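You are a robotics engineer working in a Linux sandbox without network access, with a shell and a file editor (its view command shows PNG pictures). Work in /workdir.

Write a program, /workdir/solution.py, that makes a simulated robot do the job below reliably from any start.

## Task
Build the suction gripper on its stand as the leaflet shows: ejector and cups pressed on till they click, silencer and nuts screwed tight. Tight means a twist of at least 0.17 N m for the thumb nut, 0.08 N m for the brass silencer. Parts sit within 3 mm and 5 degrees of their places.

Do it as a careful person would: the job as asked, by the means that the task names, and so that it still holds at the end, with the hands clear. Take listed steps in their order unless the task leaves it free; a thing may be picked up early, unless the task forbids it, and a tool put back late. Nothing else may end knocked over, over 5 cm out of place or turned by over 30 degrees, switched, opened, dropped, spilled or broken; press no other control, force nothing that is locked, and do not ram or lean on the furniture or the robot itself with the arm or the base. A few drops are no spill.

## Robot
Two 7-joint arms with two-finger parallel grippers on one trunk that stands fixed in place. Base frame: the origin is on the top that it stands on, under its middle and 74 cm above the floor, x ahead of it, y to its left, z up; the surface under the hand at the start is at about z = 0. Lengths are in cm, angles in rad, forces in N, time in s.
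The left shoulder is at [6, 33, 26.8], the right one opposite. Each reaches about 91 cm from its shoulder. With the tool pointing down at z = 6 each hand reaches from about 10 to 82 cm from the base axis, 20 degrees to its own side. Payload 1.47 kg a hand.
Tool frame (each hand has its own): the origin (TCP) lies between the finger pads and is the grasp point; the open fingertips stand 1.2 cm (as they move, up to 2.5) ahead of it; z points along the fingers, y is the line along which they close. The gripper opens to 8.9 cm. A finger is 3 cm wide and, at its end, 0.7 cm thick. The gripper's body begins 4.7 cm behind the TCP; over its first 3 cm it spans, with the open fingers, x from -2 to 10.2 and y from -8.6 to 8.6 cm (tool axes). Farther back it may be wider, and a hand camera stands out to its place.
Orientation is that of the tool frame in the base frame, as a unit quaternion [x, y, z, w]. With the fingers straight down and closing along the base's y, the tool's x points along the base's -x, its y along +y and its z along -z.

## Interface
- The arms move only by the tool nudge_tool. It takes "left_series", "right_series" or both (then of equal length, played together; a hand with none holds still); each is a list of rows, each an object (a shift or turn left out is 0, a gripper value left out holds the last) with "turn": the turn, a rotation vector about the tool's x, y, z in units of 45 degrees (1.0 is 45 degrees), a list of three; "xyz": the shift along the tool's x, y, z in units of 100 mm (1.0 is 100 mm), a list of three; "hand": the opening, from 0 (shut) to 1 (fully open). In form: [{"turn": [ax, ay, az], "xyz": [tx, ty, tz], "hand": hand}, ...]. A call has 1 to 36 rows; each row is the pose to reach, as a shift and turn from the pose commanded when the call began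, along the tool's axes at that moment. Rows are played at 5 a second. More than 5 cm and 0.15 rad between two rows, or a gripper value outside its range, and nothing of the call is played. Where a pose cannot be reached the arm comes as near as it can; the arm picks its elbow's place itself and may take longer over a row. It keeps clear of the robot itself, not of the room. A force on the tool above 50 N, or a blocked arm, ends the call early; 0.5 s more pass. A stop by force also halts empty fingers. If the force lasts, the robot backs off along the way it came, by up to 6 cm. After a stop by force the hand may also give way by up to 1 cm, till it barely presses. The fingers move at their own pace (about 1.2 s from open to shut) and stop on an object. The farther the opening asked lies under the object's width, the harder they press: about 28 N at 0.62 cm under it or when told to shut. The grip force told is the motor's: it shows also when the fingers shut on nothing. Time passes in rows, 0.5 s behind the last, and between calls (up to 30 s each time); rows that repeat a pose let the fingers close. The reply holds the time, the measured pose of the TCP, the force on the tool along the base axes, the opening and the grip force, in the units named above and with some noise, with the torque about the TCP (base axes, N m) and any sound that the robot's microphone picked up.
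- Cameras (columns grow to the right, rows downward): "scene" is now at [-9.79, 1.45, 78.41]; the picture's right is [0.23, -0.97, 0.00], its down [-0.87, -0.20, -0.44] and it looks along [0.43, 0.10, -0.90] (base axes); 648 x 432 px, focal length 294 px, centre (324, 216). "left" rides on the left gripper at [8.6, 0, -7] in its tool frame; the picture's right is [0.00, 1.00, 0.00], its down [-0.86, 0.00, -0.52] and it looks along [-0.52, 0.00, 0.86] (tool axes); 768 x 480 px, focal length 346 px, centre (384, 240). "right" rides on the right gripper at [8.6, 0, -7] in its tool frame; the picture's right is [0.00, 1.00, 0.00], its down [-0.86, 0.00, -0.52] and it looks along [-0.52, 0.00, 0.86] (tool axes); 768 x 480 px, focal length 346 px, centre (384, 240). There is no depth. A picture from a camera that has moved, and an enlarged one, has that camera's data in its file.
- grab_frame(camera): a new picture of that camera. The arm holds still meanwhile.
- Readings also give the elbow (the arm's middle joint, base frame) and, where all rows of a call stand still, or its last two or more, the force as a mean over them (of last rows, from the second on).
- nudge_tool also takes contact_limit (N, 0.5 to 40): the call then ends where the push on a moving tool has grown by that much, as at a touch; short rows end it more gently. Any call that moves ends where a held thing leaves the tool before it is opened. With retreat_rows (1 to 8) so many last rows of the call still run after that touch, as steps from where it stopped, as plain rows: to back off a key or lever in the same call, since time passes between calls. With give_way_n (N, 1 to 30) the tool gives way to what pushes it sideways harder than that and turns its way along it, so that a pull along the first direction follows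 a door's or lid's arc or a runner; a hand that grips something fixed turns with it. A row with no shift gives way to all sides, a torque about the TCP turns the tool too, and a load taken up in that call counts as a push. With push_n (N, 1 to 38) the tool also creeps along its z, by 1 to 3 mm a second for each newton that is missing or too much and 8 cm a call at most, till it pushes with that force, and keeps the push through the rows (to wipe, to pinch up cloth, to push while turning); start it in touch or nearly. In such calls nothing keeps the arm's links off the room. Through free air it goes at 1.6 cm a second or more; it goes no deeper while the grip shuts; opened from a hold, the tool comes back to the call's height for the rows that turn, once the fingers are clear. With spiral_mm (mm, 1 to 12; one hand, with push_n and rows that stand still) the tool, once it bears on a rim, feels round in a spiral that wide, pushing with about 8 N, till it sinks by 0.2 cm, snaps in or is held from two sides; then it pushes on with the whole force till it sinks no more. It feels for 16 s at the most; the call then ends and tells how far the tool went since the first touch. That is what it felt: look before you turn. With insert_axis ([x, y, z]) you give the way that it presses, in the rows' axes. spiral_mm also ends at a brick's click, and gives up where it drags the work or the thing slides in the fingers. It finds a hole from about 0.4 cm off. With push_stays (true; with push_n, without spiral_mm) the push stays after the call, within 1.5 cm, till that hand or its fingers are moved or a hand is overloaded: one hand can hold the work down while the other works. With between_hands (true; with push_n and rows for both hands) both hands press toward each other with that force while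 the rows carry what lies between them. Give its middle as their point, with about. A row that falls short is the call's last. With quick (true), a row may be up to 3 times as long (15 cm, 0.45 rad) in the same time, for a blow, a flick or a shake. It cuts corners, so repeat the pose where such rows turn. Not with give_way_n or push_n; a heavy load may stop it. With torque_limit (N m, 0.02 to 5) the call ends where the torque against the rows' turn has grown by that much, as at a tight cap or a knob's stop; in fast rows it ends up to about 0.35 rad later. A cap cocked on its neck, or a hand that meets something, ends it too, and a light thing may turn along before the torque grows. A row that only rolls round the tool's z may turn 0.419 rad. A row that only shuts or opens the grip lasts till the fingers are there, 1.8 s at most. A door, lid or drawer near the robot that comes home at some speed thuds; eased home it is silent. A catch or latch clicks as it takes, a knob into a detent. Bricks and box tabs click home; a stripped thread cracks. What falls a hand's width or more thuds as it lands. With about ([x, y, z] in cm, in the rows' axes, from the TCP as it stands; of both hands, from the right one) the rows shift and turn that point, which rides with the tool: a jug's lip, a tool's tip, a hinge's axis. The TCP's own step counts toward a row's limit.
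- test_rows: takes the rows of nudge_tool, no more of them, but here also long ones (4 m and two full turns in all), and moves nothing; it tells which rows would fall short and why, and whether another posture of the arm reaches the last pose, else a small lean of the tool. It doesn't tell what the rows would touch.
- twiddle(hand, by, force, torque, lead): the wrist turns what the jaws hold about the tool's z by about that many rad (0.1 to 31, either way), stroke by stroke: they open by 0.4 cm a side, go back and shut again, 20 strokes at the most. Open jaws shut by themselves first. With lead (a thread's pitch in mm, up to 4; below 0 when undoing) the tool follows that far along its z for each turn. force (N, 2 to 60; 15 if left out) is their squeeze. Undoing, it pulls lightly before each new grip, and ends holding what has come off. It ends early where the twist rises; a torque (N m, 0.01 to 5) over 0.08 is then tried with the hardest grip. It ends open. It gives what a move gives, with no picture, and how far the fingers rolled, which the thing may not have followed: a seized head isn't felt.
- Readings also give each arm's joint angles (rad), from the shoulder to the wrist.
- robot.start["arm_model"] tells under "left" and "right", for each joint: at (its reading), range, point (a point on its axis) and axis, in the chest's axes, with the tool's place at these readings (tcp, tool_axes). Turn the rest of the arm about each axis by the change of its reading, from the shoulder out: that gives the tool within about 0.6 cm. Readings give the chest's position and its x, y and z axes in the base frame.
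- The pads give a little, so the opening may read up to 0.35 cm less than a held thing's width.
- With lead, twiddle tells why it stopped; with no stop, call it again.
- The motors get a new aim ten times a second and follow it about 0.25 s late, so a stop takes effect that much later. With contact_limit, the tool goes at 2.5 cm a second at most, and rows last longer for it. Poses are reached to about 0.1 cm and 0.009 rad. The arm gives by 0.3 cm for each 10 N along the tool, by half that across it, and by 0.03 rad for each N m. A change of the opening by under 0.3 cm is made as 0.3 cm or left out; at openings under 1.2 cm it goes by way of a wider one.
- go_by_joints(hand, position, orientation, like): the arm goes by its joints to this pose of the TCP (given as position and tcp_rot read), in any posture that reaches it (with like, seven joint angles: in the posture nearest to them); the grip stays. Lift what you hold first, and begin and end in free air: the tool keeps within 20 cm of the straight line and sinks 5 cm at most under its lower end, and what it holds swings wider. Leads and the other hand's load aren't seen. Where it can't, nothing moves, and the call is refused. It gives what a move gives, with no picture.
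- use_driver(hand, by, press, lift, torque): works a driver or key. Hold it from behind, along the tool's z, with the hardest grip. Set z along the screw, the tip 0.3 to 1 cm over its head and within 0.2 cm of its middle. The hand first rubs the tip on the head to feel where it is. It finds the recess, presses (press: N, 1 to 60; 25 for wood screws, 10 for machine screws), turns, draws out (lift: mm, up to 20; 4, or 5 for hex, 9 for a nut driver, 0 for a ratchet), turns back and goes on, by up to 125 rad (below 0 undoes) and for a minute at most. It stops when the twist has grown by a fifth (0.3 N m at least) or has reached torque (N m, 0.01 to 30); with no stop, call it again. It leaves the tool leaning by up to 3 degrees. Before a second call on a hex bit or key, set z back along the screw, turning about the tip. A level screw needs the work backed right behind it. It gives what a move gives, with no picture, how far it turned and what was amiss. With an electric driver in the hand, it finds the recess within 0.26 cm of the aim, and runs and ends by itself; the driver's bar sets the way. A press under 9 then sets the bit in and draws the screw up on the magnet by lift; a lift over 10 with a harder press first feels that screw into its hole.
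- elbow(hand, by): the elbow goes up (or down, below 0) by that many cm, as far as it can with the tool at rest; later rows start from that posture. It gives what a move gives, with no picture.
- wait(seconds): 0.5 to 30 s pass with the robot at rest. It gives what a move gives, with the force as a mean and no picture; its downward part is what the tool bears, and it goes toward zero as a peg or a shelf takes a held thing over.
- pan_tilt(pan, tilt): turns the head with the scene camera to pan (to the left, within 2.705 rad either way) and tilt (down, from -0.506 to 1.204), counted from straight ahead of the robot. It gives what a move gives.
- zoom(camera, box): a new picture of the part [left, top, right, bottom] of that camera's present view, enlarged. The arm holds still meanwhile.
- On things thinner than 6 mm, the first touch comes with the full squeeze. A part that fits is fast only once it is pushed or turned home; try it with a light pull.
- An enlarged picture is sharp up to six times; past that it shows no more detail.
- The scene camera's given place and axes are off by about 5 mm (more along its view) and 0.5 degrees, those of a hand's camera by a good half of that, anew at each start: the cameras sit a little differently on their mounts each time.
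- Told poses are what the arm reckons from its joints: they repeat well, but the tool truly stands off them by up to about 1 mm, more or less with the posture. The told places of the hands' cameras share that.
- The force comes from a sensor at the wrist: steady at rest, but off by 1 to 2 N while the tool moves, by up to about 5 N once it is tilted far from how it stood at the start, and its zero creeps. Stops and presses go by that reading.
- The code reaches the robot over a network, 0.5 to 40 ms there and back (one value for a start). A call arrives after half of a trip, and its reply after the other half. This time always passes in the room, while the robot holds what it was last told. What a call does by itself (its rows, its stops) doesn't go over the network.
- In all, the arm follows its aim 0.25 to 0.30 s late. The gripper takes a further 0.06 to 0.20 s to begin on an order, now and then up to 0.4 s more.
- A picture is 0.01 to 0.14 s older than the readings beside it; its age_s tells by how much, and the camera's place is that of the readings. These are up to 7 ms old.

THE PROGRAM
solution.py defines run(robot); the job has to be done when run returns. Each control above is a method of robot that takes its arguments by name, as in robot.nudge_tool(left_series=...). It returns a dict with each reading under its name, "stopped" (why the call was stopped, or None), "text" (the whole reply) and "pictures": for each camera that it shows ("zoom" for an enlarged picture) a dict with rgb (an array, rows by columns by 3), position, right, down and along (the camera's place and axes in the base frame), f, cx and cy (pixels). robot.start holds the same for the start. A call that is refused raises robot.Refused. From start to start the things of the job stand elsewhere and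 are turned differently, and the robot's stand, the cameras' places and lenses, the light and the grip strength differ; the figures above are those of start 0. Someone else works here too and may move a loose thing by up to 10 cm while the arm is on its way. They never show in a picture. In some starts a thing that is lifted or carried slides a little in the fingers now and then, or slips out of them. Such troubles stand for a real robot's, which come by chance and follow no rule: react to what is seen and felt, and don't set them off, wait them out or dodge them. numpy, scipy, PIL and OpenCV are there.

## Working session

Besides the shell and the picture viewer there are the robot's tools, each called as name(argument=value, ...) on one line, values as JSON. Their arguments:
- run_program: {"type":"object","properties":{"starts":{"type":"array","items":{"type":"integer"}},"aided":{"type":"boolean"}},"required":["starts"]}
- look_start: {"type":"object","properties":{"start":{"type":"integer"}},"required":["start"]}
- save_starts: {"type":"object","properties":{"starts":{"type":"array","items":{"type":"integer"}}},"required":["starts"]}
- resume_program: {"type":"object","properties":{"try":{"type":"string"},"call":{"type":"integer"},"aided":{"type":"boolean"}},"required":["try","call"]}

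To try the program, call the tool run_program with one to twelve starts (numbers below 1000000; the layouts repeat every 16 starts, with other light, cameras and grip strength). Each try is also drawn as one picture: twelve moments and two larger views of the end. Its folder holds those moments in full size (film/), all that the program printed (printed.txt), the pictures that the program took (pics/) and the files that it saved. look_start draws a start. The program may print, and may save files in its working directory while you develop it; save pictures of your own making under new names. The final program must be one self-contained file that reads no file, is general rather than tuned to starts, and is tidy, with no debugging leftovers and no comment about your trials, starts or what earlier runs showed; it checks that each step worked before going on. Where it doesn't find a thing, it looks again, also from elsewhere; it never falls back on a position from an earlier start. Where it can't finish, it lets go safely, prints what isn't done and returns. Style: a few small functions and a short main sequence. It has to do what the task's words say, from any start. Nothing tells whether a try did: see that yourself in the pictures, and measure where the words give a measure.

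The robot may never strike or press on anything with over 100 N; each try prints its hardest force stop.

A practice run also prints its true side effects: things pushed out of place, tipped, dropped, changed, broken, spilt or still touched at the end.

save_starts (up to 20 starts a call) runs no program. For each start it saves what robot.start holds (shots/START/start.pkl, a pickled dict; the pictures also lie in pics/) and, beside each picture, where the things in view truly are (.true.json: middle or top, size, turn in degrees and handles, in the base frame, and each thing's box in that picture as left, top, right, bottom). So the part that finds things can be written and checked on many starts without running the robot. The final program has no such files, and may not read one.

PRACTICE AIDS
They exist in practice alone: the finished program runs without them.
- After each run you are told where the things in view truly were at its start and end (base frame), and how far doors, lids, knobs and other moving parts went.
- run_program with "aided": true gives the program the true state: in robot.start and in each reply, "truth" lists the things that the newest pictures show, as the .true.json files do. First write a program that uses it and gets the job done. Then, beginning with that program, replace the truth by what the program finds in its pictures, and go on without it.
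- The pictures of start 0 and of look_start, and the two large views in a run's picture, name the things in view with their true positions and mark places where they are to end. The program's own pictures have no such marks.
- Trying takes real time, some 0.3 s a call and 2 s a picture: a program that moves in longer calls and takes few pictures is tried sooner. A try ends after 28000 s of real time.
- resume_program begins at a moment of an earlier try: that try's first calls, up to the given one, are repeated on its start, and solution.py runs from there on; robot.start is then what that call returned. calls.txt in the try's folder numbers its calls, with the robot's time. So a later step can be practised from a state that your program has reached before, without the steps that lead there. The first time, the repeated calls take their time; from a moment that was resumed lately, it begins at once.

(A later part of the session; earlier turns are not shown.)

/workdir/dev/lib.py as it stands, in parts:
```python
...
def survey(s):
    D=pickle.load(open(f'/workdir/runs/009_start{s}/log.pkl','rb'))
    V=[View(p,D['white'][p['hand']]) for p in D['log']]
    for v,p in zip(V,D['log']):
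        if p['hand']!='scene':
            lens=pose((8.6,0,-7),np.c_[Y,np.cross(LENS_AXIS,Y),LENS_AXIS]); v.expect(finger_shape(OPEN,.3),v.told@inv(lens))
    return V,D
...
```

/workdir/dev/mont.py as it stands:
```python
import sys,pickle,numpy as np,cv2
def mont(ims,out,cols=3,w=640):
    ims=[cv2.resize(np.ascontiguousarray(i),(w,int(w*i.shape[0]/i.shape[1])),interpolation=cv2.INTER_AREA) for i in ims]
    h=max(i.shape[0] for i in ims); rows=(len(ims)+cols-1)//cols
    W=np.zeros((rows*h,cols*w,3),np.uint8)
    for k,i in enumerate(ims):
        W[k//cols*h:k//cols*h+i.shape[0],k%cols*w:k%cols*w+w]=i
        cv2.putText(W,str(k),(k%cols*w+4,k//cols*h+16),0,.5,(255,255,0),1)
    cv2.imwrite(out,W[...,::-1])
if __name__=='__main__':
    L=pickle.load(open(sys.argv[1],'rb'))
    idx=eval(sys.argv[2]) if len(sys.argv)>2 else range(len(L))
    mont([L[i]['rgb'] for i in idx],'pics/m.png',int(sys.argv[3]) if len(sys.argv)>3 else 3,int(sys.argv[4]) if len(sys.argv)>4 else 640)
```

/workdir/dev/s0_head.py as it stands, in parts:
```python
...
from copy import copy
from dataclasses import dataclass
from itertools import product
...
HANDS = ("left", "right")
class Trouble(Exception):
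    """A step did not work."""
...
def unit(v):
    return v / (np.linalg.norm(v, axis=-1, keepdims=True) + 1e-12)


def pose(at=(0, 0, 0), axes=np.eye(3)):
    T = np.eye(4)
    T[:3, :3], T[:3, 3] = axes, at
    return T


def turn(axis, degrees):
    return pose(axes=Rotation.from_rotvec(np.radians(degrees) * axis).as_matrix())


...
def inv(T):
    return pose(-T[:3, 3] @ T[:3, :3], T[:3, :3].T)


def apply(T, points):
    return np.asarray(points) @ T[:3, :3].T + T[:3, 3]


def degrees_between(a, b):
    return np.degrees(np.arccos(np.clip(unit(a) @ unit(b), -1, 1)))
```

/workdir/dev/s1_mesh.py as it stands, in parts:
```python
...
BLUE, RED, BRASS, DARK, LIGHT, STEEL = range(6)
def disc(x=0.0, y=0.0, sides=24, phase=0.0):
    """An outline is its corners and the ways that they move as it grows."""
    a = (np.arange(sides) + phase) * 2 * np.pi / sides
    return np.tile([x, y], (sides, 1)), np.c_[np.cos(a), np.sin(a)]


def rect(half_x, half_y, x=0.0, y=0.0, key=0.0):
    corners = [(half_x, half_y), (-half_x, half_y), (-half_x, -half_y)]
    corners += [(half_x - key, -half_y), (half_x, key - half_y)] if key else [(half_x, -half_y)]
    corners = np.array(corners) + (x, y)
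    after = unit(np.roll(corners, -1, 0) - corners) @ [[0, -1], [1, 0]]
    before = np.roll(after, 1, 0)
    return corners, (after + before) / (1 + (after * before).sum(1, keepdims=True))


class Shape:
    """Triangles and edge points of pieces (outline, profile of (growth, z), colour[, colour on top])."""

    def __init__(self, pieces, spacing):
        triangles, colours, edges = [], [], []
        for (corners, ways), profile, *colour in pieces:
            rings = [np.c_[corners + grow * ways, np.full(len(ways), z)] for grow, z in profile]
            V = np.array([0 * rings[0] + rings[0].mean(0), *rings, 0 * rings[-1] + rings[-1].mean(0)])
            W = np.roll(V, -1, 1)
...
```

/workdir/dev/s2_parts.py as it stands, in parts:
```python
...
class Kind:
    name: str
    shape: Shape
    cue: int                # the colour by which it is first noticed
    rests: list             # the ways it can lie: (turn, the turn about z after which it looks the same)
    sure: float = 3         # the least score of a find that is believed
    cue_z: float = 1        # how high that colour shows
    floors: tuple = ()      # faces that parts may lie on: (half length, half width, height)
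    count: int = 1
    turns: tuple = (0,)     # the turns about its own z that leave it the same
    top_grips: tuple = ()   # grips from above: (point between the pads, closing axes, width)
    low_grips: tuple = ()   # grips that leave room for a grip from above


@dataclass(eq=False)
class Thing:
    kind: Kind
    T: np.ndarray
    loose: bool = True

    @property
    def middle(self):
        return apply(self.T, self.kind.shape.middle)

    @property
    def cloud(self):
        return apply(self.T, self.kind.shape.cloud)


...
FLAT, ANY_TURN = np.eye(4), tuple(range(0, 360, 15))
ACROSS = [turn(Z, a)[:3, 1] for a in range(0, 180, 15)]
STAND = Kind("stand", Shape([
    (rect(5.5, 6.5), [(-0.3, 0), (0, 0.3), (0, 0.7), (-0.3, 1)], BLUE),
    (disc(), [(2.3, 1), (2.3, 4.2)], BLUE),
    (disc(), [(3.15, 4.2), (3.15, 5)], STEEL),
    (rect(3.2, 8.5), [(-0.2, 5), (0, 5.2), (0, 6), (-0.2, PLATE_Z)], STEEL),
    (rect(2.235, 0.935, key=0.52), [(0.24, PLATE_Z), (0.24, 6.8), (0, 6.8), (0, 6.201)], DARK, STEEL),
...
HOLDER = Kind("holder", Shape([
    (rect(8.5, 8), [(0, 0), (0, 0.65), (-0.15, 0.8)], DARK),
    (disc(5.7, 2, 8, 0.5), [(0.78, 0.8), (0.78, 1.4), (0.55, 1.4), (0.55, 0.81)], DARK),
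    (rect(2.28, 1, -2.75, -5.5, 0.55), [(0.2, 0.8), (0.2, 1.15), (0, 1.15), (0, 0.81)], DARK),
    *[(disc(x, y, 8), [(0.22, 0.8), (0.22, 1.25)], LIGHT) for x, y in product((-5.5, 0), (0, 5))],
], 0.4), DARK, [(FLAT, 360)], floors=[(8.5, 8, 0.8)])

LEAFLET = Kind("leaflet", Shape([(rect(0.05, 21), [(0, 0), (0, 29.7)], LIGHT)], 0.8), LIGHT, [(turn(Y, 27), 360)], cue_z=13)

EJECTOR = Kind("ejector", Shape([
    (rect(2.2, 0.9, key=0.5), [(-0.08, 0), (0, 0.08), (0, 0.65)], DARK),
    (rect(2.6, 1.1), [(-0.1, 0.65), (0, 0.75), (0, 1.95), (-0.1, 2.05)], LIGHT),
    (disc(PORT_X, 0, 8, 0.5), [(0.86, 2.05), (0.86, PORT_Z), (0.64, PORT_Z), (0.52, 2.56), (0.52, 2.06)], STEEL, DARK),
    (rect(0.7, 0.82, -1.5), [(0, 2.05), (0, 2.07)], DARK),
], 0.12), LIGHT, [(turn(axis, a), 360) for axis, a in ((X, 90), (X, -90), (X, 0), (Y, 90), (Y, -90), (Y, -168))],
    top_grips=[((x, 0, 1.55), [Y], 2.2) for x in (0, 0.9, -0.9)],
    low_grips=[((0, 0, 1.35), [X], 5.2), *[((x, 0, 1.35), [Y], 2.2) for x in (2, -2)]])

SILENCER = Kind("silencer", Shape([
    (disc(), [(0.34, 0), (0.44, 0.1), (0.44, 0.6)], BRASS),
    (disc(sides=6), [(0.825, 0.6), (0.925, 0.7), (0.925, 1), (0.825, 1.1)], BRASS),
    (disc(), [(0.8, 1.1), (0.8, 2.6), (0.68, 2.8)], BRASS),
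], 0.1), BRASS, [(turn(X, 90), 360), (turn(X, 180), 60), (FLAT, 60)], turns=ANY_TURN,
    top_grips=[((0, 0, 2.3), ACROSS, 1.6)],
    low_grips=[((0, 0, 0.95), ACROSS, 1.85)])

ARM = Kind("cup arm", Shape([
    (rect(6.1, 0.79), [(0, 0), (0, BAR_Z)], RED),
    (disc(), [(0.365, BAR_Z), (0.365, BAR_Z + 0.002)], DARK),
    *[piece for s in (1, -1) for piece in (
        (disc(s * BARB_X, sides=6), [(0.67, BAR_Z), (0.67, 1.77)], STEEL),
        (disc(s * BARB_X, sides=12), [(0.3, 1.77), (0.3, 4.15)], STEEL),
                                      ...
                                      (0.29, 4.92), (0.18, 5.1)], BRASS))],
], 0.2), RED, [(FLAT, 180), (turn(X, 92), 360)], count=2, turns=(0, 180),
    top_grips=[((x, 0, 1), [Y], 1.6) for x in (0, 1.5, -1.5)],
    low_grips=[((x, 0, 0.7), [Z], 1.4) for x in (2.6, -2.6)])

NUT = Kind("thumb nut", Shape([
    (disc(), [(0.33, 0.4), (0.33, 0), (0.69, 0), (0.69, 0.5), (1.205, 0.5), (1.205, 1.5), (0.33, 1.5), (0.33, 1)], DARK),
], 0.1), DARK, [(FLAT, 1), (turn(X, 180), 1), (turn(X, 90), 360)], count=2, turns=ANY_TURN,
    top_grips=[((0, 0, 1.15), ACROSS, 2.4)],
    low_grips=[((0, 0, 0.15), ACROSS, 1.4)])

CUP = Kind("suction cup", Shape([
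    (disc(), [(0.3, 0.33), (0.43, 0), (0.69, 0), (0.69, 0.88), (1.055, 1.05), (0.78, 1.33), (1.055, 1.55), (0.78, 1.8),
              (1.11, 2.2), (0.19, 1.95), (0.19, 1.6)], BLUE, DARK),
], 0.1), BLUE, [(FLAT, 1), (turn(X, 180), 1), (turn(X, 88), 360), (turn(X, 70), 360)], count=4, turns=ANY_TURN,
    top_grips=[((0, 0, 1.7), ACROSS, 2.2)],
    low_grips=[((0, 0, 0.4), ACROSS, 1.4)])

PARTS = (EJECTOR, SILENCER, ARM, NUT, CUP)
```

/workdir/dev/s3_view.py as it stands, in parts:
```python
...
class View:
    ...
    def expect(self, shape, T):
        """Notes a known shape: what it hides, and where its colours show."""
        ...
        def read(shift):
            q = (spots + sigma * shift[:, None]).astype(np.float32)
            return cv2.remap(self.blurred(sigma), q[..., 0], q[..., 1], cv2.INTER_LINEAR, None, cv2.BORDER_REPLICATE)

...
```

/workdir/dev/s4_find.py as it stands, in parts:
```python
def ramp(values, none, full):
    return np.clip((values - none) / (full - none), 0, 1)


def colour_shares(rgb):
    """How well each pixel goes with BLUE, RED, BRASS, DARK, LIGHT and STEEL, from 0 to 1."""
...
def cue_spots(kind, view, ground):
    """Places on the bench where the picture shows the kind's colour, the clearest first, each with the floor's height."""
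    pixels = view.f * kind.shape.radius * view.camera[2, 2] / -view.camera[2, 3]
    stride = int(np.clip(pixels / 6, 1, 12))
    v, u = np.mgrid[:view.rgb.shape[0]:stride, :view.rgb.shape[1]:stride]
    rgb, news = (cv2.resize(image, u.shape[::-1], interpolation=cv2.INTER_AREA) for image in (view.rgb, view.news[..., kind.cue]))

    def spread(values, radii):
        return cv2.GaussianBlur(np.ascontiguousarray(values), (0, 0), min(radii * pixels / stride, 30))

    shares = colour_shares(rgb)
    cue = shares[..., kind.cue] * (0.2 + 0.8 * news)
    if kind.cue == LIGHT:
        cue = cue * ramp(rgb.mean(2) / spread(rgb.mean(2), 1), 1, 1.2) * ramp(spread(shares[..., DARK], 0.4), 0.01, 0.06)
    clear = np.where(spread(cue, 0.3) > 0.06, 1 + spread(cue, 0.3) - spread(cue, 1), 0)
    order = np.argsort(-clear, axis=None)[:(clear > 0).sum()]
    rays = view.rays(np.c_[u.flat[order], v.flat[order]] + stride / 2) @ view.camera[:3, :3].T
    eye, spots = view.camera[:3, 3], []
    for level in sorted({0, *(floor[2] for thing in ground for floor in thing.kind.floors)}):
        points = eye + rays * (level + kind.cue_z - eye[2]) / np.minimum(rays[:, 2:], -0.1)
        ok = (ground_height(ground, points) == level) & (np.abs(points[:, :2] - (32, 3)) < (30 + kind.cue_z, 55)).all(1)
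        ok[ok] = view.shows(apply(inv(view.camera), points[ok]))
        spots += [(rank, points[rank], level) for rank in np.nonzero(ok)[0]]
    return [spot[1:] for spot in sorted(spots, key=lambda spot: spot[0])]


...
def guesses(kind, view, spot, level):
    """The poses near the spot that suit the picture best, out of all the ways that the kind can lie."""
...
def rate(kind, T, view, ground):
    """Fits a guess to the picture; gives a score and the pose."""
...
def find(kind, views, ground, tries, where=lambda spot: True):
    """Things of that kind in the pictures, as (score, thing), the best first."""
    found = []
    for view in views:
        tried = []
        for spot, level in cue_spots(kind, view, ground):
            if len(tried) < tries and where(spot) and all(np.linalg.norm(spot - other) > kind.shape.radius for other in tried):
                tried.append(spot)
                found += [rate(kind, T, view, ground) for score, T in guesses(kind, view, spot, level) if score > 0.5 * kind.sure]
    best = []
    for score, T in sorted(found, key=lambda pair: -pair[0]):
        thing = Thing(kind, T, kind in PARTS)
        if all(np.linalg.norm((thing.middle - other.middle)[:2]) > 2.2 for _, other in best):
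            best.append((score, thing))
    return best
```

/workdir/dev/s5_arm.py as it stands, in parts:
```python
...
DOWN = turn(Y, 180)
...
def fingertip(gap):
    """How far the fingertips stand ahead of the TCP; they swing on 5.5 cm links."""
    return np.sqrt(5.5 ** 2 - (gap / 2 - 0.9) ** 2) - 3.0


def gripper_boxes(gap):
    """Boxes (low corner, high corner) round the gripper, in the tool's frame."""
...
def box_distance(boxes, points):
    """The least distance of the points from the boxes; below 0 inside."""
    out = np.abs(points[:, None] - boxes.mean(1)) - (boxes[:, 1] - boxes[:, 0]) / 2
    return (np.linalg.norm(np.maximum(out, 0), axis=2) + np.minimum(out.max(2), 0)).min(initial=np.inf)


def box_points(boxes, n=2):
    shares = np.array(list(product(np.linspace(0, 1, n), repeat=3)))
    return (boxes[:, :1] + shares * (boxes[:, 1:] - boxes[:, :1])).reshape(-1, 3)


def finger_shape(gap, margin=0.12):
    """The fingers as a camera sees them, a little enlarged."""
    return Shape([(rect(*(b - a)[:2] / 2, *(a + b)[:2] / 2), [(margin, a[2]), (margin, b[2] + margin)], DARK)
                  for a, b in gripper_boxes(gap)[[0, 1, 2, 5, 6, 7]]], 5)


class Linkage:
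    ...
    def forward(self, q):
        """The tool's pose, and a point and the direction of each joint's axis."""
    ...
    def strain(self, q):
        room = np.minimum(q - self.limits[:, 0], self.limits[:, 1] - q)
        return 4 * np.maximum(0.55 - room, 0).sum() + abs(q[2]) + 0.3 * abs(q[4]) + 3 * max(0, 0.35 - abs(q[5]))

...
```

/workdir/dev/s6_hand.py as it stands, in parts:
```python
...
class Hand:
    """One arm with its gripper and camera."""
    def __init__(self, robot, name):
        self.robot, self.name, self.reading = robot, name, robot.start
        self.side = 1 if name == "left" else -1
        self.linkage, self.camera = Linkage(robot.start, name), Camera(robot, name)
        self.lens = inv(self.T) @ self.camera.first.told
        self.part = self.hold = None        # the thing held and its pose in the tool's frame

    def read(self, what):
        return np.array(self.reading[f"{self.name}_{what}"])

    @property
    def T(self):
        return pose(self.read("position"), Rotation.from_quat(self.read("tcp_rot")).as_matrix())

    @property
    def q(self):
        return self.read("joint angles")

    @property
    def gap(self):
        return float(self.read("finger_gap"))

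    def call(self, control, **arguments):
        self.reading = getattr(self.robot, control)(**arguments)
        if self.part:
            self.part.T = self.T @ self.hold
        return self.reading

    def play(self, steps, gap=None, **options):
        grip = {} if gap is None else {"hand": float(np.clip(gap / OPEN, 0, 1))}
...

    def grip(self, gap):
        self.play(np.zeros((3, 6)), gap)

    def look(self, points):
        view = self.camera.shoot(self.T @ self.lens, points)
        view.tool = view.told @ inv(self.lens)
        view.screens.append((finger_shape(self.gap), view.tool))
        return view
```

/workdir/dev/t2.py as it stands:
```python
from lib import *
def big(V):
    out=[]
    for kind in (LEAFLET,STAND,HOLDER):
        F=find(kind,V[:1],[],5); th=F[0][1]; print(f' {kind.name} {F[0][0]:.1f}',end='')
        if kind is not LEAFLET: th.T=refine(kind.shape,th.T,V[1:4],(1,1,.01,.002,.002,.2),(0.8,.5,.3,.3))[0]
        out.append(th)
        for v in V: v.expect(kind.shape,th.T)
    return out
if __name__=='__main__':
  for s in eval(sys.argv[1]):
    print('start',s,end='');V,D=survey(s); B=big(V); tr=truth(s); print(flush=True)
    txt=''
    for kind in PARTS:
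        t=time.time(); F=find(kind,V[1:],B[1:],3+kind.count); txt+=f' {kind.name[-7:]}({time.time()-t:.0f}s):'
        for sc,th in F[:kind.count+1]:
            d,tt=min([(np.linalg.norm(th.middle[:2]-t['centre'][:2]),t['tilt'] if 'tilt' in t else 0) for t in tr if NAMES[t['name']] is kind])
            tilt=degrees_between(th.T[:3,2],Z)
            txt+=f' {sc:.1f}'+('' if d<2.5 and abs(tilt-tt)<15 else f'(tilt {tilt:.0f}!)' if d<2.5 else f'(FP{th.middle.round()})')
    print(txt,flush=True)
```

```bash
cd /workdir/dev; python3 - <<'EOF'
p='s4_find.py'; s=open(p).read()
a=s.index("    shares = colour_shares(rgb)\n    cue ="); b=s.index("    clear = np.where")
s=s[:a]+'''    cue = colour_shares(rgb)[..., kind.cue] * (0.2 + 0.8 * news)
    if kind is EJECTOR:
        level = rgb.mean(2)
        cue = cue + ramp(level / cv2.morphologyEx(level, cv2.MORPH_OPEN, np.ones((int(pixels / stride) + 2,) * 2)), 1.2, 2)
'''+s[b:]
a=s.index("                found += [rate(")
s=s[:a]+'''                found += [(*rate(kind, T, view, ground), view.camera[:3, 3])
                          for score, T in guesses(kind, view, spot, level) if score > 0.5 * kind.sure]
    best = []
    for score, T, eye in sorted(found, key=lambda entry: -entry[0]):
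        thing = Thing(kind, T, kind in PARTS)
        sight = unit(thing.middle - eye)
        if all(np.linalg.norm(np.cross(other.cloud - eye, sight), axis=1).min() > 0.8 for _, other in best):
            best.append((score, thing))
    return best
'''
open(p,'w').write(s)
p='s2_parts.py'; s=open(p).read()
s=s.replace("""LEAFLET = Kind("leaflet", Shape([(rect(0.05, 21), [(0, 0), (0, 29.7)], LIGHT)], 0.8), LIGHT, [(turn(Y, 27), 360)], cue_z=13)""",
"""LEAFLET = Kind("leaflet", Shape([(outline([(-9, 0), (9, 0), (4.5, 26.5)]), [(0, -21), (0, 21)], LIGHT)], 0.8),
               LIGHT, [(turn(X, 90), 360)], cue_z=13)""")
s=s.replace("], 0.12), LIGHT, [","], 0.12), DARK, [").replace("(Y, -168))],","(Y, -168))], sure=3.5,")
s=s.replace("(FLAT, 60)], turns","(FLAT, 60)], sure=2.5, turns").replace("360)], count=2, turns=(0, 180)","360)], sure=2.5, count=2, turns=(0, 180)").replace("360)], count=2, turns=ANY","360)], sure=4, count=2, turns=ANY").replace("360)], count=4","360)], sure=2.2, count=4")
s=s.replace("PARTS = (EJECTOR, SILENCER, ARM, NUT, CUP)","PARTS = (ARM, CUP, SILENCER, NUT, EJECTOR)      # the easiest to see first")
open(p,'w').write(s)
p='s1_mesh.py'; s=open(p).read()
a=s.index("def rect"); b=s.index("class Shape")
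s=s[:a]+'''def outline(corners):
    corners = np.array(corners, float)
    after = unit(np.roll(corners, -1, 0) - corners) @ [[0, -1], [1, 0]]
    before = np.roll(after, 1, 0)
    return corners, (after + before) / (1 + (after * before).sum(1, keepdims=True))


def rect(half_x, half_y, x=0.0, y=0.0, key=0.0):
    corners = [(half_x, half_y), (-half_x, half_y), (-half_x, -half_y)]
    corners += [(half_x - key, -half_y), (half_x, key - half_y)] if key else [(half_x, -half_y)]
    return outline(np.array(corners) + (x, y))


'''+s[b:]
open(p,'w').write(s)
p='t2.py'; s=open(p).read()
s=s.replace("F[0][0]:.1f}',end","F[0][0]:.1f} {th.middle.round()} {th.T[0,0]:.2f}',end").replace("        for sc,th in F[:kind.count+1]:","        for sc,th in F[:kind.count]:\n            if sc>kind.sure:\n                for v in V: v.expect(kind.shape,th.T)\n        for sc,th in F[:kind.count+1]:")
open(p,'w').write(s)
EOF
export OMP_NUM_THREADS=1; timeout 500 python3 t2.py "[1,2,3,5,6,7]" > /tmp/a 2>&1 & timeout 500 python3 t2.py "[8,9,10,11,13,14]" > /tmp/b 2>&1; wait; cat /tmp/a /tmp/b
```

```text
start 1 leaflet 3.1 [70. -0. 13.] 1.00 stand 3.1 [34. -5.  4.] 1.00 holder 4.8 [ 29. -31.   1.] 0.99
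 cup arm(4s): 5.2 4.9 2.3(FP[21. 14.  1.]) ion cup(9s): 7.6 7.5 7.2 6.2 ilencer(3s): 5.2 umb nut(5s): 10.0 10.0 3.3(FP[63. 20.  1.]) ejector(15s): 7.8 3.4(FP[33. -4.  8.])
start 2 leaflet 3.0 [62.  9. 13.] 0.99 stand 4.6 [31. 10.  4.] -1.00 holder 3.5 [ 22. -13.   1.] 0.99
 cup arm(2s): 5.2 4.3 1.7(FP[29. 44.  1.]) ion cup(10s): 7.7 6.8 6.8 6.6 0.9(FP[26. 16.  2.]) ilencer(2s): 3.8 1.2(FP[32. 46.  1.]) umb nut(8s): 9.8 8.0 2.1(FP[ 31. -31.   1.]) ejector(15s): 6.8 2.5(FP[32. 43.  1.])
start 3 leaflet 2.9 [67. 23. 13.] 0.99 stand 3.7 [35. 15.  4.] 1.00 holder 7.0 [37. -7.  1.] 1.00
 cup arm(3s): 5.2 4.3 1.8(tilt 92!) ion cup(10s): 8.2 7.7 6.3 5.9 ilencer(4s): 5.9 umb nut(5s): 9.6 9.3 0.1(FP[2. 4. 1.]) ejector(15s): 5.9(FP[34.  9.  8.]) 5.9
start 5 leaflet 4.1 [64. 16. 13.] 1.00 stand 5.0 [33.  5.  4.] -1.00 holder 9.5 [ 35. -17.   1.] 1.00
 cup arm(4s): 5.1 3.5 1.2(FP[22. 17.  1.]) ion cup(9s): 7.1 7.1 6.7 6.6 1.4(FP[40. 11.  1.]) ilencer(3s): 5.3 3.3 umb nut(5s): 10.5 9.8 8.2 ejector(17s): 7.7 3.3(FP[32.  5.  8.])
start 6 leaflet 3.8 [67. -2. 13.] 1.00 stand 3.1 [35.  5.  4.] -1.00 holder 8.9 [ 37. -17.   1.] 1.00
 cup arm(2s): 5.0 2.9 2.6(tilt 93!) ion cup(9s): 6.5 6.2 5.4 5.3 ilencer(3s): 5.0 0.0(FP[22. 11.  1.]) umb nut(5s): 9.2 8.9 4.9(FP[60. 19.  1.]) ejector(13s): 7.3 3.0(FP[35.  7.  7.])
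start 7 leaflet 3.7 [66.  9. 13.] 1.00 stand 3.6 [35. -0.  4.] -1.00 holder 8.3 [ 37. -22.   1.] 1.00
 cup arm(4s): 4.8 4.7 1.5(tilt 93!) ion cup(10s): 6.8 6.5 6.0 5.5 0.0(FP[21.  4.  1.]) ilencer(2s): 4.5 umb nut(6s): 9.6 9.5 2.8(FP[ 27. -28.   1.]) ejector(15s): 5.3 3.3(FP[34.  0.  7.])
start 8 leaflet 2.8 [61. 12. 13.] 1.00 stand 3.8 [30.  5.  4.] 1.00 holder 8.1 [ 32. -18.   1.] 1.00
 cup arm(2s): 4.5 4.4 1.4(tilt 92!) ion cup(10s): 8.0 8.0 7.7 7.0 ilencer(2s): 5.1 umb nut(6s): 10.4 10.0 4.6(FP[54. 34.  1.]) ejector(17s): 7.5 2.1(FP[29. 13.  8.])
start 9 leaflet 3.0 [65.  8. 13.] 1.00 stand 4.5 [34. 11.  4.] -1.00 holder 8.8 [ 36. -12.   1.] 1.00
 cup arm(3s): 4.7 3.6 3.4 ion cup(10s): 7.9 7.8 6.7 6.1 ilencer(4s): 5.2 1.1(FP[28. 38.  1.]) umb nut(6s): 9.8 9.3 2.7(FP[ 7. -1.  1.]) ejector(15s): 7.3 1.4(FP[27. 38.  1.])
start 10 leaflet 3.9 [62. -0. 13.] 1.00 stand 4.4 [29.  0.  4.] -1.00 holder 8.7 [ 31. -22.   1.] 1.00
 cup arm(3s): 4.5 4.0 1.9(tilt 93!) ion cup(10s): 5.9(tilt 180!) 5.6 1.6 1.3(tilt 70!) ilencer(3s): 4.8 -0.5(FP[11.  6.  1.]) umb nut(5s): 9.0 8.9 3.6(FP[8. 2. 1.]) ejector(13s): 7.2 1.3(FP[32. 12.  1.])
start 11 leaflet 3.8 [56.  6. 13.] 1.00 stand 3.6 [30. -6.  4.] 1.00 holder 8.2 [ 36. -31.   1.] 0.96
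 cup arm(3s): 5.1 4.0 2.2(tilt 94!) ion cup(10s): 8.1 7.9 7.9 6.3 2.5(tilt 70!) ilencer(3s): 5.4 2.0(tilt 0!) umb nut(8s): 9.5 8.5 5.5(FP[ 37. -41.   1.]) ejector(17s): 7.5 1.4(FP[30.  4.  1.])
start 13 leaflet 4.0 [62. 20. 13.] 0.99 stand 5.6 [29. 10.  4.] 1.00 holder 8.4 [ 38. -15.   1.] 0.98
 cup arm(2s): 5.2 4.3 1.6(FP[ 5. 17.  1.]) ion cup(10s): 8.5 6.8 6.7 6.5 ilencer(3s): 4.8 -0.0(FP[ 5. 12.  1.]) umb nut(6s): 10.0 9.9 4.5(FP[ 26. -14.   1.]) ejector(15s): 6.1 3.4(FP[28. 10.  8.])
start 14 leaflet 4.1 [67. -1. 13.] 0.99 stand 4.1 [35. -5.  4.] -1.00 holder 8.2 [ 37. -27.   1.] 1.00
 cup arm(3s): 4.0 3.6 0.7(tilt 90!) ion cup(10s): 8.0 7.9 7.2 6.8 ilencer(3s): 5.4 umb nut(5s): 10.3 10.1 2.0(FP[ 13. -10.   1.]) ejector(14s): 7.6 3.6(FP[34. -5.  8.])
```

```bash
cd /workdir/dev; python3 - <<'EOF'
p='s6_hand.py'; s=open(p).read()
s=s.replace("""        view.screens.append((finger_shape(self.gap), view.tool))
""","""        view.expect(finger_shape(self.gap), view.tool)
""")
s=s.replace("""        self.part = self.hold = None        # the thing held and its pose in the tool's frame
""","""        self.home = pose((30, self.side * 44, 32)) @ turn(Z, -self.side * 90) @ DOWN
        self.part = self.hold = None        # the thing held and its pose in the tool's frame
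""")
s=s.replace("""    def call(self, control, **arguments):
        self.reading = getattr(self.robot, control)(**arguments)
""","""    @property
    def boxes(self):
        \"\"\"Boxes round the gripper and what it holds.\"\"\"
        held = [apply(self.hold, self.part.kind.shape.corners)] if self.part else []
        return np.array([*gripper_boxes(self.gap), *[(corners.min(0), corners.max(0)) for corners in held]])

    def call(self, control, **arguments):
        try:
            self.reading = getattr(self.robot, control)(**arguments)
        except self.robot.Refused as refusal:
            raise Trouble(f"the {self.name} arm refused a move ({refusal})")
""")
s=s.replace("""    def grip(self, gap):""","""    def go(self, T, q):
        self.call("go_by_joints", hand=self.name, position=list(T[:3, 3]), like=list(q),
                  orientation=list(Rotation.from_matrix(T[:3, :3]).as_quat()))
        if np.linalg.norm((self.T - T)[:3, 3]) > 1:
            raise Trouble(f"the {self.name} arm was stopped on its way")

    def grip(self, gap):""")
open(p,'w').write(s)
EOF
cat > s7_plan.py <<'EOF'


# ---------------------------------------------------------------- planning

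BACK, HIGH = 7, 15.5        # how far before a grip the hand looks; the height above which it travels
POST = Kind("post", Shape([(disc(sides=12), [(7, 0), (7, 11)], STEEL)], 0.8), STEEL, [])


class Bench:
    """What is known to stand on the bench, and the room that it leaves."""

    def __init__(self, hands):
        posts = [(-0.8, 0, 0), (-2.5, 0, 11), (-6, 0, 22), *[(6, y, z) for y, z in product((33, -33), (0, 11, 22))]]
        self.hands, self.things = hands, [Thing(POST, pose(at), False) for at in posts]
        self.stand = self.holder = self.leaflet = None

    @property
    def ground(self):
        return [thing for thing in self.things if thing.kind.floors]

    def loose(self, kind):
        return [thing for thing in self.things if thing.kind is kind and thing.loose]

    def other(self, hand):
        return self.hands[hand is self.hands[0]]

    def room(self, T, boxes, skip=None, more=()):
        """How far boxes in the frame T stay from the wall and from all things but one."""
        corners = apply(T, box_points(boxes))
        low, high = corners.min(0), corners.max(0)
        room = [min(3, self.leaflet.middle[0] + 2 - high[0]) if low[2] > 0.15 else -1]
        for thing in (*self.things, *more):
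            if thing is not skip and np.linalg.norm(thing.middle - T[:3, 3]) < thing.kind.shape.radius + 22:
                cloud = thing.cloud
                cloud = cloud[((cloud > low - (3, 3, 0.15)) & (cloud < high + 3)).all(1)]
                room.append(box_distance(boxes, apply(inv(T), cloud)) - (0.8 if thing.kind in (LEAFLET, POST) else 0))
        return min(room)

    def arm_clear(self, hand, q):
        balls = hand.linkage.balls(q)[1]
        near = np.concatenate([self.leaflet.cloud, self.stand.cloud[::20] + 6 * Z])
        return (balls[:, 0].max() < self.leaflet.middle[0] - 4 and balls[:, 2].min() > 11
                and np.linalg.norm(balls[:, None] - near, axis=2).min() > 7)

    def way_clear(self, hand, start, end):
        """Whether the arm can swing from one posture to the other."""
        other = self.other(hand)
        fingers = apply(other.T, box_points(other.boxes, 4))
        for q in np.linspace(start, end, 14)[1:-1]:
            T = hand.linkage.forward(q)[0]
            if min(self.room(T, hand.boxes, hand.part), box_distance(hand.boxes, apply(inv(T), fingers))) < 1.2:
                return False
            if not self.arm_clear(hand, q):
                return False
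        return True

    def postures(self, hand, T):
        return [q for q in hand.linkage.postures(T) if hand.linkage.strain(q) < 3 and self.arm_clear(hand, q)]


def aloft(T, boxes):
    """The pose, raised if need be till the boxes are above all that stands on the bench."""
    return pose(max(0, HIGH - apply(T, box_points(boxes))[:, 2].min()) * Z) @ T


def backed(T, distance=BACK):
    return T @ pose(-distance * Z)


@dataclass
class Grip:
    tool: np.ndarray        # the tool's pose in the part's frame
    width: float
    cost: float
    spare: float = 1.6      # how much wider the fingers stand as they come

    def boxes(self, wide=True):
        return np.concatenate([gripper_boxes(self.width + extra) for extra in {0, wide * self.spare}])


def grips(sites, angles=(0,), slides=(0,), depths=(0.4,)):
    """Grips at the sites, by the angle of approach, the place on the pads and how far the tips pass the site."""
    for rank, (point, axes, width) in enumerate(sites):
        for axis, sign, angle in product(axes, (1, -1), angles):
            z = turn(axis, angle)[:3, :3] @ (-Z if abs(axis[2]) < 0.5 else Y)
            frame = pose(point, np.c_[np.cross(sign * axis, z), sign * axis, z])
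            for slide, depth in product(slides, depths):
                cost = 0.1 * rank + 0.6 * abs(slide) + 2 * (max(depths) - depth)
                yield Grip(frame @ pose((slide, 0, depth - fingertip(width))), width, cost)


def top_grips(kind):
    return grips(kind.top_grips, slides=(0, 0.6, -0.6))


def any_grips(kind, sites):
    return grips(sites, range(0, 360, 15), (0, 0.7, -0.7, 1.25, -1.25), (0.55, 0.4))


def workable(bench, part, candidates, hands, wanted=lambda grip: True):
    """The hands and grips by which the part can be picked up: those with most room first, then the plainest."""
    ranked = []
    for grip in candidates:
        T = part.T @ grip.tool
        lean = degrees_between(T[:3, 2], -Z)
        if lean < 70 and abs(T[2, 1]) < 0.3:
            for rank, hand in enumerate(hands):
                facing = unit((T[:3, 3] - hand.linkage.points[0])[:2]) @ T[:2, 0]
                ranked.append((grip.cost + lean / 25 + 0.7 * rank + 0.15 * facing, hand, grip))
    ranked.sort(key=lambda entry: entry[0])
    for spare, margin, limit in ((1.6, 0.6, 2), (1.0, 0.25, np.inf)):
        for cost, hand, grip in ranked:
            grip, T = replace(grip, spare=spare), part.T @ grip.tool
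            way = [T, backed(T, BACK / 2), backed(T), aloft(backed(T), grip.boxes())]
            if cost < ranked[0][0] + limit and all(bench.room(W, grip.boxes(), part) > margin for W in way):
                own = box_distance(gripper_boxes(grip.width + 0.3), apply(inv(grip.tool), part.kind.shape.cloud))
                if own > 0.03 and wanted(grip) and bench.postures(hand, T) and bench.postures(hand, way[-1]):
                    yield hand, grip


def apart(giving, taking):
    """Whether two grips on one part leave each other room to come, open and go."""
    for moving, still in ((giving, taking), (taking, giving)):
        points = apply(inv(moving.tool) @ still.tool, box_points(still.boxes(False), 5))
        if min(box_distance(moving.boxes(), points + back * Z) for back in (0, 1.5, 4)) < 0.3:
            return False
    return True


def meetings(bench, giver, giving, taking):
    """Poses in mid-air at which a part can pass from the giver's grip to the other hand's."""
    across = unit(giving.tool[:3, 2] - taking.tool[:3, 2])
    along = unit(giving.tool[:3, 2] + taking.tool[:3, 2] + 0.01 * giving.tool[:3, 0])
    along = unit(along - across * (along @ across))
    level = pose(axes=np.c_[-giver.side * Y, -Z, giver.side * X] @ np.c_[across, along, np.cross(across, along)].T)
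    for swing, tip, roll in product((0, 25, -25), (0, 20, -20), (0, -30, 30, -60, 60, -90, 90, 180)):
        T = pose((min(34, bench.leaflet.middle[0] - 24), 0, 30)) @ turn(Z, swing) @ turn(X, tip) @ turn(Y, roll) @ level
        stops = [(hand, grip, backed(T @ grip.tool, back))
                 for hand, grip in ((giver, giving), (bench.other(giver), taking)) for back in (0, BACK + 3)]
        if all(bench.room(W, grip.boxes()) > 2.5 and bench.postures(hand, W) for hand, grip, W in stops):
            yield T
EOF
sed -i 's/^from dataclasses import dataclass/from dataclasses import dataclass, replace/' s0_head.py
cat > t3.py <<'EOF'
from lib import *
from t2 import big
class Rb:
    def __init__(s,start): s.start=start
def world(s):
    st=pickle.load(open(f'/workdir/shots/{s}/start.pkl','rb')); rb=Rb(st)
    H=[Hand(rb,n) for n in HANDS]; b=Bench(H)
    fn=f'/tmp/w{s}.pkl'
    if not os.path.exists(fn):
        V,D=survey(s); B=big(V); out=[(t.kind.name,t.T) for t in B]
        for kind in PARTS:
            F=find(kind,V[1:],B[1:],3+kind.count,lambda p:p[2]<5)
            for sc,th in F[:kind.count]:
                if sc>1.2:
                    out.append((kind.name,th.T))
                    for v in V: v.expect(kind.shape,th.T)
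        pickle.dump(out,open(fn,'wb'))
    K={k.name:k for k in (*PARTS,STAND,HOLDER,LEAFLET)}
    th=[Thing(K[n],T,K[n] in PARTS) for n,T in pickle.load(open(fn,'rb'))]
    b.leaflet,b.stand,b.holder=th[:3]; b.things+=th
    return b
if __name__=='__main__':
  for s in eval(sys.argv[1]):
    b=world(s); print('\nstart',s)
    for p in [t for t in b.things if t.loose]:
        t=time.time(); hands=sorted(b.hands,key=lambda h:-h.side*p.middle[1]); r=None
        if p.T[2,2]>.95: r=next(workable(b,p,top_grips(p.kind),hands),None)
        if r and r[1].cost<.1 and r[1].spare>1.5 and r[0] is hands[0]: continue
        msg='top'
        if not r:
            msg='none'
            for h,g in workable(b,p,any_grips(p.kind,p.kind.low_grips),hands,lambda g:any(apart(g,k) for k in grips(p.kind.top_grips))):
                for k in grips(p.kind.top_grips):
                    if apart(g,k):
                        M=next(meetings(b,h,g,k),None)
                        if M is not None: r=(h,g); msg=f'pass gz {(M@g.tool)[:3,2]} tz {(M@k.tool)[:3,2]}'; break
                if r: break
        print(' ',p.kind.name,p.middle.round(),msg,r and (r[0].name,round(r[1].cost,2),r[1].spare,round(degrees_between((p.T@r[1].tool)[:3,2],-Z))),f'{time.time()-t:.1f}s',flush=True)
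EOF
export OMP_NUM_THREADS=1; timeout 550 python3 t3.py "[1,2,3]" > /tmp/a 2>&1 & timeout 550 python3 t3.py "[10,11,13]" > /tmp/b 2>&1; wait; cat /tmp/a /tmp/b | cut -c1-200
```

```text
 leaflet 3.1 [70. -0. 13.] 1.00 stand 3.1 [34. -5.  4.] 1.00 holder 4.8 [ 29. -31.   1.] 0.99
start 1
  cup arm [43. -5.  3.] top ('right', 0.2, 1.0, 1) 0.2s
  suction cup [25. -2.  1.] pass gz [0. 1. 0.] tz [ 0. -1.  0.] ('right', 0.0, 1.6, 0) 0.4s
  silencer [ 30. -15.   1.] none None 10.8s
  ejector [ 47. -24.   1.] pass gz [ 0.    0.71 -0.71] tz [ 0.   -0.71 -0.71] ('right', 0.3, 1.6, 0) 0.4s
 leaflet 3.0 [62.  9. 13.] 0.99 stand 4.6 [31. 10.  4.] -1.00 holder 3.5 [ 22. -13.   1.] 0.99
start 2
  suction cup [ 13. -17.   2.] top ('left', 0.0, 1.6, 0) 2.8s
  silencer [26. 12.  2.] pass gz [ 0.   -0.71 -0.71] tz [ 0.    0.71 -0.71] ('left', 1.05, 1.0, 15) 4.9s
  thumb nut [18. 22.  1.] top ('right', 0.0, 1.6, 0) 2.8s
  thumb nut [12. 12.  1.] top ('right', 0.0, 1.6, 1) 2.9s
  ejector [ 32. -31.   1.] pass gz [ 0.    0.71 -0.71] tz [ 0.   -0.71 -0.71] ('right', 0.3, 1.6, 1) 0.4s
 leaflet 2.9 [67. 23. 13.] 0.99 stand 3.7 [35. 15.  4.] 1.00 holder 7.0 [37. -7.  1.] 1.00
start 3
  cup arm [25. 34.  3.] top ('right', 0.0, 1.6, 0) 0.8s
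  cup arm [14. 22.  3.] none None 0.1s
  silencer [42.  4.  1.] none None 21.9s
  ejector [35.  0.  2.] pass gz [ 0.   -0.71 -0.71] tz [ 0.    0.71 -0.71] ('left', 0.3, 1.6, 1) 0.2s
 leaflet 3.9 [62. -0. 13.] 1.00 stand 4.4 [29.  0.  4.] -1.00 holder 8.7 [ 31. -22.   1.] 1.00
start 10
  cup arm [30. 13.  3.] top ('left', 0.1, 1.0, 0) 0.2s
  cup arm [14. 10.  3.] top ('left', 0.2, 1.6, 1) 0.1s
  suction cup [ 12. -10.   1.] pass gz [ 0. -1. -0.] tz [ 0.  1. -0.] ('left', 0.0, 1.6, 0) 5.4s
  suction cup [25. -4.  2.] top ('right', 0.36, 1.0, 0) 0.8s
  suction cup [35.  6.  2.] top ('left', 0.36, 1.6, 0) 0.2s
  silencer [48. -3.  1.] pass gz [ 0.    0.71 -0.71] tz [ 0.   -0.71 -0.71] ('right', 0.75, 1.6, 0) 2.1s
  ejector [ 51. -27.   1.] pass gz [ 0.    0.71 -0.71] tz [ 0.   -0.71 -0.71] ('right', 0.3, 1.6, 0) 0.4s
 leaflet 3.8 [56.  6. 13.] 1.00 stand 3.6 [30. -6.  4.] 1.00 holder 8.2 [ 36. -31.   1.] 0.96
start 11
  cup arm [ 23. -11.   3.] none None 0.4s
  cup arm [33.  7.  3.] top ('left', 0.1, 1.6, 1) 0.1s
  suction cup [ 24. -31.   1.] pass gz [ 0. -1. -0.] tz [ 0.  1. -0.] ('left', 0.0, 1.6, 0) 5.5s
  silencer [ 40. -14.   1.] pass gz [ 0.    0.71 -0.71] tz [ 0.   -0.71 -0.71] ('right', 0.75, 1.0, 1) 16.3s
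  ejector [ 36. -42.   1.] pass gz [ 0.    0.99 -0.13] tz [ 0.   -0.99 -0.13] ('right', 0.82, 1.6, 2) 1.2s
 leaflet 4.0 [62. 20. 13.] 0.99 stand 5.6 [29. 10.  4.] 1.00 holder 8.4 [ 38. -15.   1.] 0.98
start 13
  cup arm [ 7. 16.  3.] top ('right', 0.1, 1.6, 1) 0.3s
  suction cup [40. -2.  1.] pass gz [-0.  1. -0.] tz [ 0. -1. -0.] ('right', 0.0, 1.6, 0) 0.5s
  suction cup [ 12. -18.   1.] top ('left', 0.0, 1.6, 0) 3.0s
  silencer [ 14. -11.   1.] pass gz [ 0.   -0.71 -0.71] tz [ 0.    0.71 -0.71] ('left', 0.75, 1.6, 0) 8.0s
  ejector [ 27. -14.   2.] pass gz [ 0.    0.71 -0.71] tz [ 0.   -0.71 -0.71] ('right', 0.3, 1.6, 1) 0.4s
```

```bash
cd /workdir/dev; cat > /tmp/p.py <<'EOF'
import sys; sys.path.insert(0,'/workdir/dev')
from t3 import *
from collections import Counter
for s,kind,xy in ((1,SILENCER,(30,-15)),(3,SILENCER,(42,4)),(3,ARM,(14,22))):
    b=world(s); p=min(b.loose(kind),key=lambda t:np.linalg.norm(t.middle[:2]-xy)); print(s,p.middle,p.T[:3,:3].round(2).tolist(),b.stand.T[:3,3])
    C=Counter(); best=[]
    for g in (any_grips(kind,kind.low_grips) if kind is not ARM else top_grips(kind)):
        T=p.T@g.tool; lean=degrees_between(T[:3,2],-Z)
        if lean>70 or abs(T[2,1])>.3: continue
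        g=replace(g,spare=1.0)
        if kind is not ARM and not any(apart(g,k) for k in list(grips(kind.top_grips))[::3]): C['apart']+=1; continue
        r=[b.room(W,g.boxes(),p) for W in (T,backed(T,3.5),backed(T))]
        best.append((round(min(r),2),round(lean),round(g.cost,2),[len(b.postures(h,T)) for h in b.hands] if min(r)>-.5 else None,round(box_distance(gripper_boxes(g.width + 0.3), apply(inv(g.tool), kind.shape.cloud)),2)))
    print(C,[tuple(float(v) if not isinstance(v,(list,type(None))) else v for v in x) for x in sorted(best,key=lambda x:-x[0])[:8]])
EOF
OMP_NUM_THREADS=1 timeout 400 python3 /tmp/p.py
```

```text
1 [ 29.63 -15.02   0.8 ] [[-0.87, 0.0, -0.5], [-0.5, 0.0, 0.87], [0.0, 1.0, -0.0]] [33.93 -4.61  0.  ]
Counter({'apart': 464}) [(0.24, 0.0, 1.05, [0, 6], 0.15), (0.24, 0.0, 1.05, [9, 6], 0.15), (0.14, 0.0, 0.75, [0, 6], 0.15), (0.14, 0.0, 0.75, [9, 6], 0.15), (-1.0, 15.0, 0.75, None, 0.18), (-1.0, 15.0, 1.05, None, 0.18), (-1.0, 21.0, 0.75, None, 0.18), (-1.0, 21.0, 1.05, None, 0.18)]
3 [42.09  4.2   0.8 ] [[0.98, 0.0, -0.18], [-0.18, -0.0, -0.98], [-0.0, 1.0, -0.0]] [34.92 15.15  0.  ]
Counter({'apart': 464}) [(-0.48, 0.0, 0.75, [7, 6], 0.15), (-0.48, 0.0, 1.05, [7, 6], 0.15), (-0.48, 0.0, 0.75, [6, 9], 0.15), (-0.48, 0.0, 1.05, [6, 9], 0.15), (-1.0, 15.0, 0.75, None, 0.18), (-1.0, 15.0, 1.05, None, 0.18), (-1.0, 21.0, 0.75, None, 0.18), (-1.0, 21.0, 1.05, None, 0.18)]
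3 [14.01 22.15  2.57] [[0.85, -0.53, 0.01], [0.53, 0.85, -0.02], [0.0, 0.02, 1.0]] [34.92 15.15  0.  ]
Counter() [(0.08, 1.0, 0.46, [0, 6], 0.16), (0.08, 1.0, 0.46, [0, 8], 0.16), (0.0, 1.0, 0.1, [0, 6], 0.16), (0.0, 1.0, 0.1, [0, 8], 0.16), (-0.03, 1.0, 0.46, [0, 6], 0.16), (-0.03, 1.0, 0.46, [0, 9], 0.16), (-0.1, 1.0, 0.36, [0, 6], 0.16), (-0.1, 1.0, 0.36, [0, 9], 0.16)]
```

```bash
cd /workdir/dev; python3 - <<'EOF'
p='s7_plan.py'; s=open(p).read()
s=s.replace("""Shape([(disc(sides=12), [(7, 0), (7, 11)], STEEL)], 0.8)""","""Shape([(disc(sides=12), [(7, 0), (7, 1.2), (5.5, 1.2), (5.5, 33)], STEEL)], 0.8)""")
s=s.replace("""        posts = [(-0.8, 0, 0), (-2.5, 0, 11), (-6, 0, 22), *[(6, y, z) for y, z in product((33, -33), (0, 11, 22))]]
        self.hands, self.things = hands, [Thing(POST, pose(at), False) for at in posts]
""","""        self.hands, self.things = hands, [Thing(POST, pose(at), False) for at in ((0, 0, 0), (6, 33, 0), (6, -33, 0))]
""")
s=s.replace("if min(box_distance(moving.boxes(), points + back * Z) for back in (0, 1.5, 4)) < 0.3:","if any(box_distance(moving.boxes(), points + back * Z) < 0.3 for back in (0, 1.5, 4)):")
s=s.replace("0.15 * facing, hand, grip))","0.15 * facing + part.misses * CHANCE.random(), hand, grip))")
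s=s.replace("POST = Kind(","CHANCE = np.random.default_rng(0)\nPOST = Kind(")
s+='''

def passing(bench, part, hands):
    """A plan to turn the part upright by passing it on: the giver, both grips and where they meet."""
    takings = list(grips(part.kind.top_grips[:1]))
    takings = takings[::1 + 2 * (len(takings) > 2)]
    for giver, giving in workable(bench, part, any_grips(part.kind.low_grips), hands,
                                  lambda giving: any(apart(giving, taking) for taking in takings)):
        for taking in takings:
            T = next(meetings(bench, giver, giving, taking), None) if apart(giving, taking) else None
            if T is not None:
                return giver, giving, taking, T
    return None


def free_places(bench, hand, T):
    """Poses like T in which the held part could be set down with room all round, the roomiest first."""
    part = hand.part
    clouds = np.concatenate([thing.cloud[::5, :2] for thing in bench.things if thing is not part])
    spots = np.array(list(product(range(18, 48, 3), range(-36, 37, 3))))
    room = np.array([np.linalg.norm(clouds - spot, axis=1).min() for spot in spots])
    room = np.minimum(room, part.kind.shape.radius + 8) - 0.03 * np.linalg.norm(spots - (33, 5 * hand.side), axis=1)
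    rest = pose((0, 0, -apply(T, part.kind.shape.corners)[:, 2].min())) @ T
    rest = pose(-apply(rest, part.kind.shape.middle) * (1, 1, 0)) @ rest
    for spot, yaw in product(spots[np.argsort(-room)[:12]], (0, 45, -45, 90, -90, 180)):
        yield pose((*spot, 0)) @ turn(Z, yaw) @ rest
'''
s=s.replace("def any_grips(kind, sites):","def any_grips(sites):")
open(p,'w').write(s)
p='s2_parts.py'; s=open(p).read()
s=s.replace("""    low_grips: tuple = ()   # grips that leave room for a grip from above
""","""    low_grips: tuple = ()   # grips that leave room for a grip from above
    odd_grips: tuple = ()   # further grips that will do to carry it to a free place
    entry: float = 0        # how far it goes into or over its seat
    twist: float = 0        # the torque that it is screwed tight with
    push: float = 0         # the force that it is pressed home with
""")
s=s.replace("""    loose: bool = True
""","""    loose: bool = True
    misses: int = 0         # how often it could not be picked up
""")
s=s.replace("for x in (2, -2)]])","for x in (2, -2)]],\n    odd_grips=[((-0.5, 0, 1.03), [Z], 2.7)], entry=0.6, push=32)")
s=s.replace("low_grips=[((0, 0, 0.95), ACROSS, 1.85)])","low_grips=[((0, 0, 0.95), ACROSS, 1.85)],\n    odd_grips=[((0, 0, 1.4), [Z], 2.8)], entry=0.6, twist=0.12)")
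s=s.replace("for x in (0, 1.5, -1.5)],","for x in (0, 1.5, -1.5, 3, -3, 4.5, -4.5)],").replace("for x in (2.6, -2.6)])","for x in (2.6, -2.6)], entry=2.5)")
s=s.replace("low_grips=[((0, 0, 0.15), ACROSS, 1.4)])","low_grips=[((0, 0, 0.05), ACROSS, 1.4)],\n    odd_grips=[((0, 0, 0.75), [Z], 1.5)], entry=1.1, twist=0.25)")
s=s.replace("low_grips=[((0, 0, 0.4), ACROSS, 1.4)])","low_grips=[((0, 0, 0.4), ACROSS, 1.4)],\n    odd_grips=[((0, 0, 1.1), [Z], 2.2)], entry=0.7, push=25)")
open(p,'w').write(s)
p='t3.py'; s=open(p).read()
a=s.index("            for h,g in workable"); b=s.index("        print(' ',p.kind.name")
s=s[:a]+'''            r=passing(b,p,hands)
            if r: msg='pass'
            else:
                r=next(workable(b,p,any_grips(p.kind.top_grips+p.kind.low_grips+list(p.kind.odd_grips)),hands),None); msg='RELOCATE'
'''+s[b:]
s=s.replace("if r and r[1].cost<.1 and r[1].spare>1.5 and r[0] is hands[0]: continue","if r and r[1].spare>1.5: continue")
open(p,'w').write(s)
EOF
export OMP_NUM_THREADS=1; timeout 550 python3 t3.py "[1,2,3,5,6,7]" > /tmp/a 2>&1 & timeout 550 python3 t3.py "[10,11,13,8,9,14]" > /tmp/b 2>&1; wait; cat /tmp/a /tmp/b | cut -c1-200 | grep -v -e leaflet -e '^$'
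```

```text
start 1
  cup arm [43. -5.  3.] top ('right', 0.2, 1.0, 1) 0.4s
  suction cup [25. -2.  1.] pass ('right', 0.0, 1.6, 0) 0.5s
  silencer [ 30. -15.   1.] RELOCATE ('left', 0.62, 1.6, 0) 12.7s
  ejector [ 47. -24.   1.] pass ('right', 0.3, 1.6, 0) 0.4s
start 2
  silencer [26. 12.  2.] pass ('left', 1.05, 1.0, 15) 4.3s
  ejector [ 32. -31.   1.] pass ('right', 0.3, 1.6, 1) 0.4s
start 3
  silencer [42.  4.  1.] RELOCATE ('left', 0.85, 1.6, 0) 13.4s
  ejector [35.  0.  2.] pass ('left', 0.3, 1.6, 1) 0.3s
start 5
  silencer [21.  8.  1.] pass ('left', 0.75, 1.6, 0) 1.3s
  thumb nut [26. 35.  1.] RELOCATE ('left', 0.0, 1.6, 15) 29.5s
  ejector [ 48. -23.   1.] pass ('right', 1.05, 1.6, 1) 0.3s
start 6
  silencer [ 39. -29.   1.] pass ('right', 0.75, 1.6, 0) 0.8s
  ejector [51. -7.  1.] pass ('right', 0.3, 1.6, 1) 0.4s
start 7
  silencer [40. -7.  1.] RELOCATE None 36.6s
  ejector [ 27. -28.   2.] pass ('left', 0.3, 1.6, 3) 1.3s
start 10
  suction cup [ 12. -10.   1.] pass ('left', 0.0, 1.6, 0) 6.6s
  suction cup [25. -4.  2.] top ('right', 0.36, 1.0, 0) 1.0s
  silencer [48. -3.  1.] pass ('right', 0.75, 1.6, 0) 0.6s
  ejector [ 51. -27.   1.] pass ('right', 0.3, 1.6, 0) 0.3s
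start 11
  cup arm [ 23. -11.   3.] RELOCATE ('right', 1.35, 1.0, 45) 17.8s
  suction cup [ 24. -31.   1.] pass ('left', 0.0, 1.6, 0) 7.2s
  silencer [ 40. -14.   1.] pass ('right', 0.75, 1.0, 1) 4.7s
  ejector [ 36. -42.   1.] RELOCATE ('right', 0.4, 1.6, 2) 6.6s
start 13
  suction cup [40. -2.  1.] pass ('right', 0.0, 1.6, 0) 0.6s
  silencer [ 14. -11.   1.] pass ('left', 0.75, 1.6, 0) 2.0s
  ejector [ 27. -14.   2.] pass ('right', 0.3, 1.6, 1) 0.4s
start 8
  silencer [38. 18.  1.] pass ('left', 0.75, 1.0, 0) 4.4s
  ejector [ 17. -11.   1.] pass ('right', 0.0, 1.6, 15) 0.7s
start 9
  silencer [45.  1.  1.] pass ('left', 0.75, 1.6, 0) 0.9s
  ejector [ 21. -24.   1.] pass ('left', 0.3, 1.6, 0) 1.6s
start 14
  silencer [35.  8.  1.] pass ('left', 0.75, 1.6, 0) 0.6s
  ejector [ 14. -11.   1.] pass ('right', 0.42, 1.6, 15) 1.4s
```

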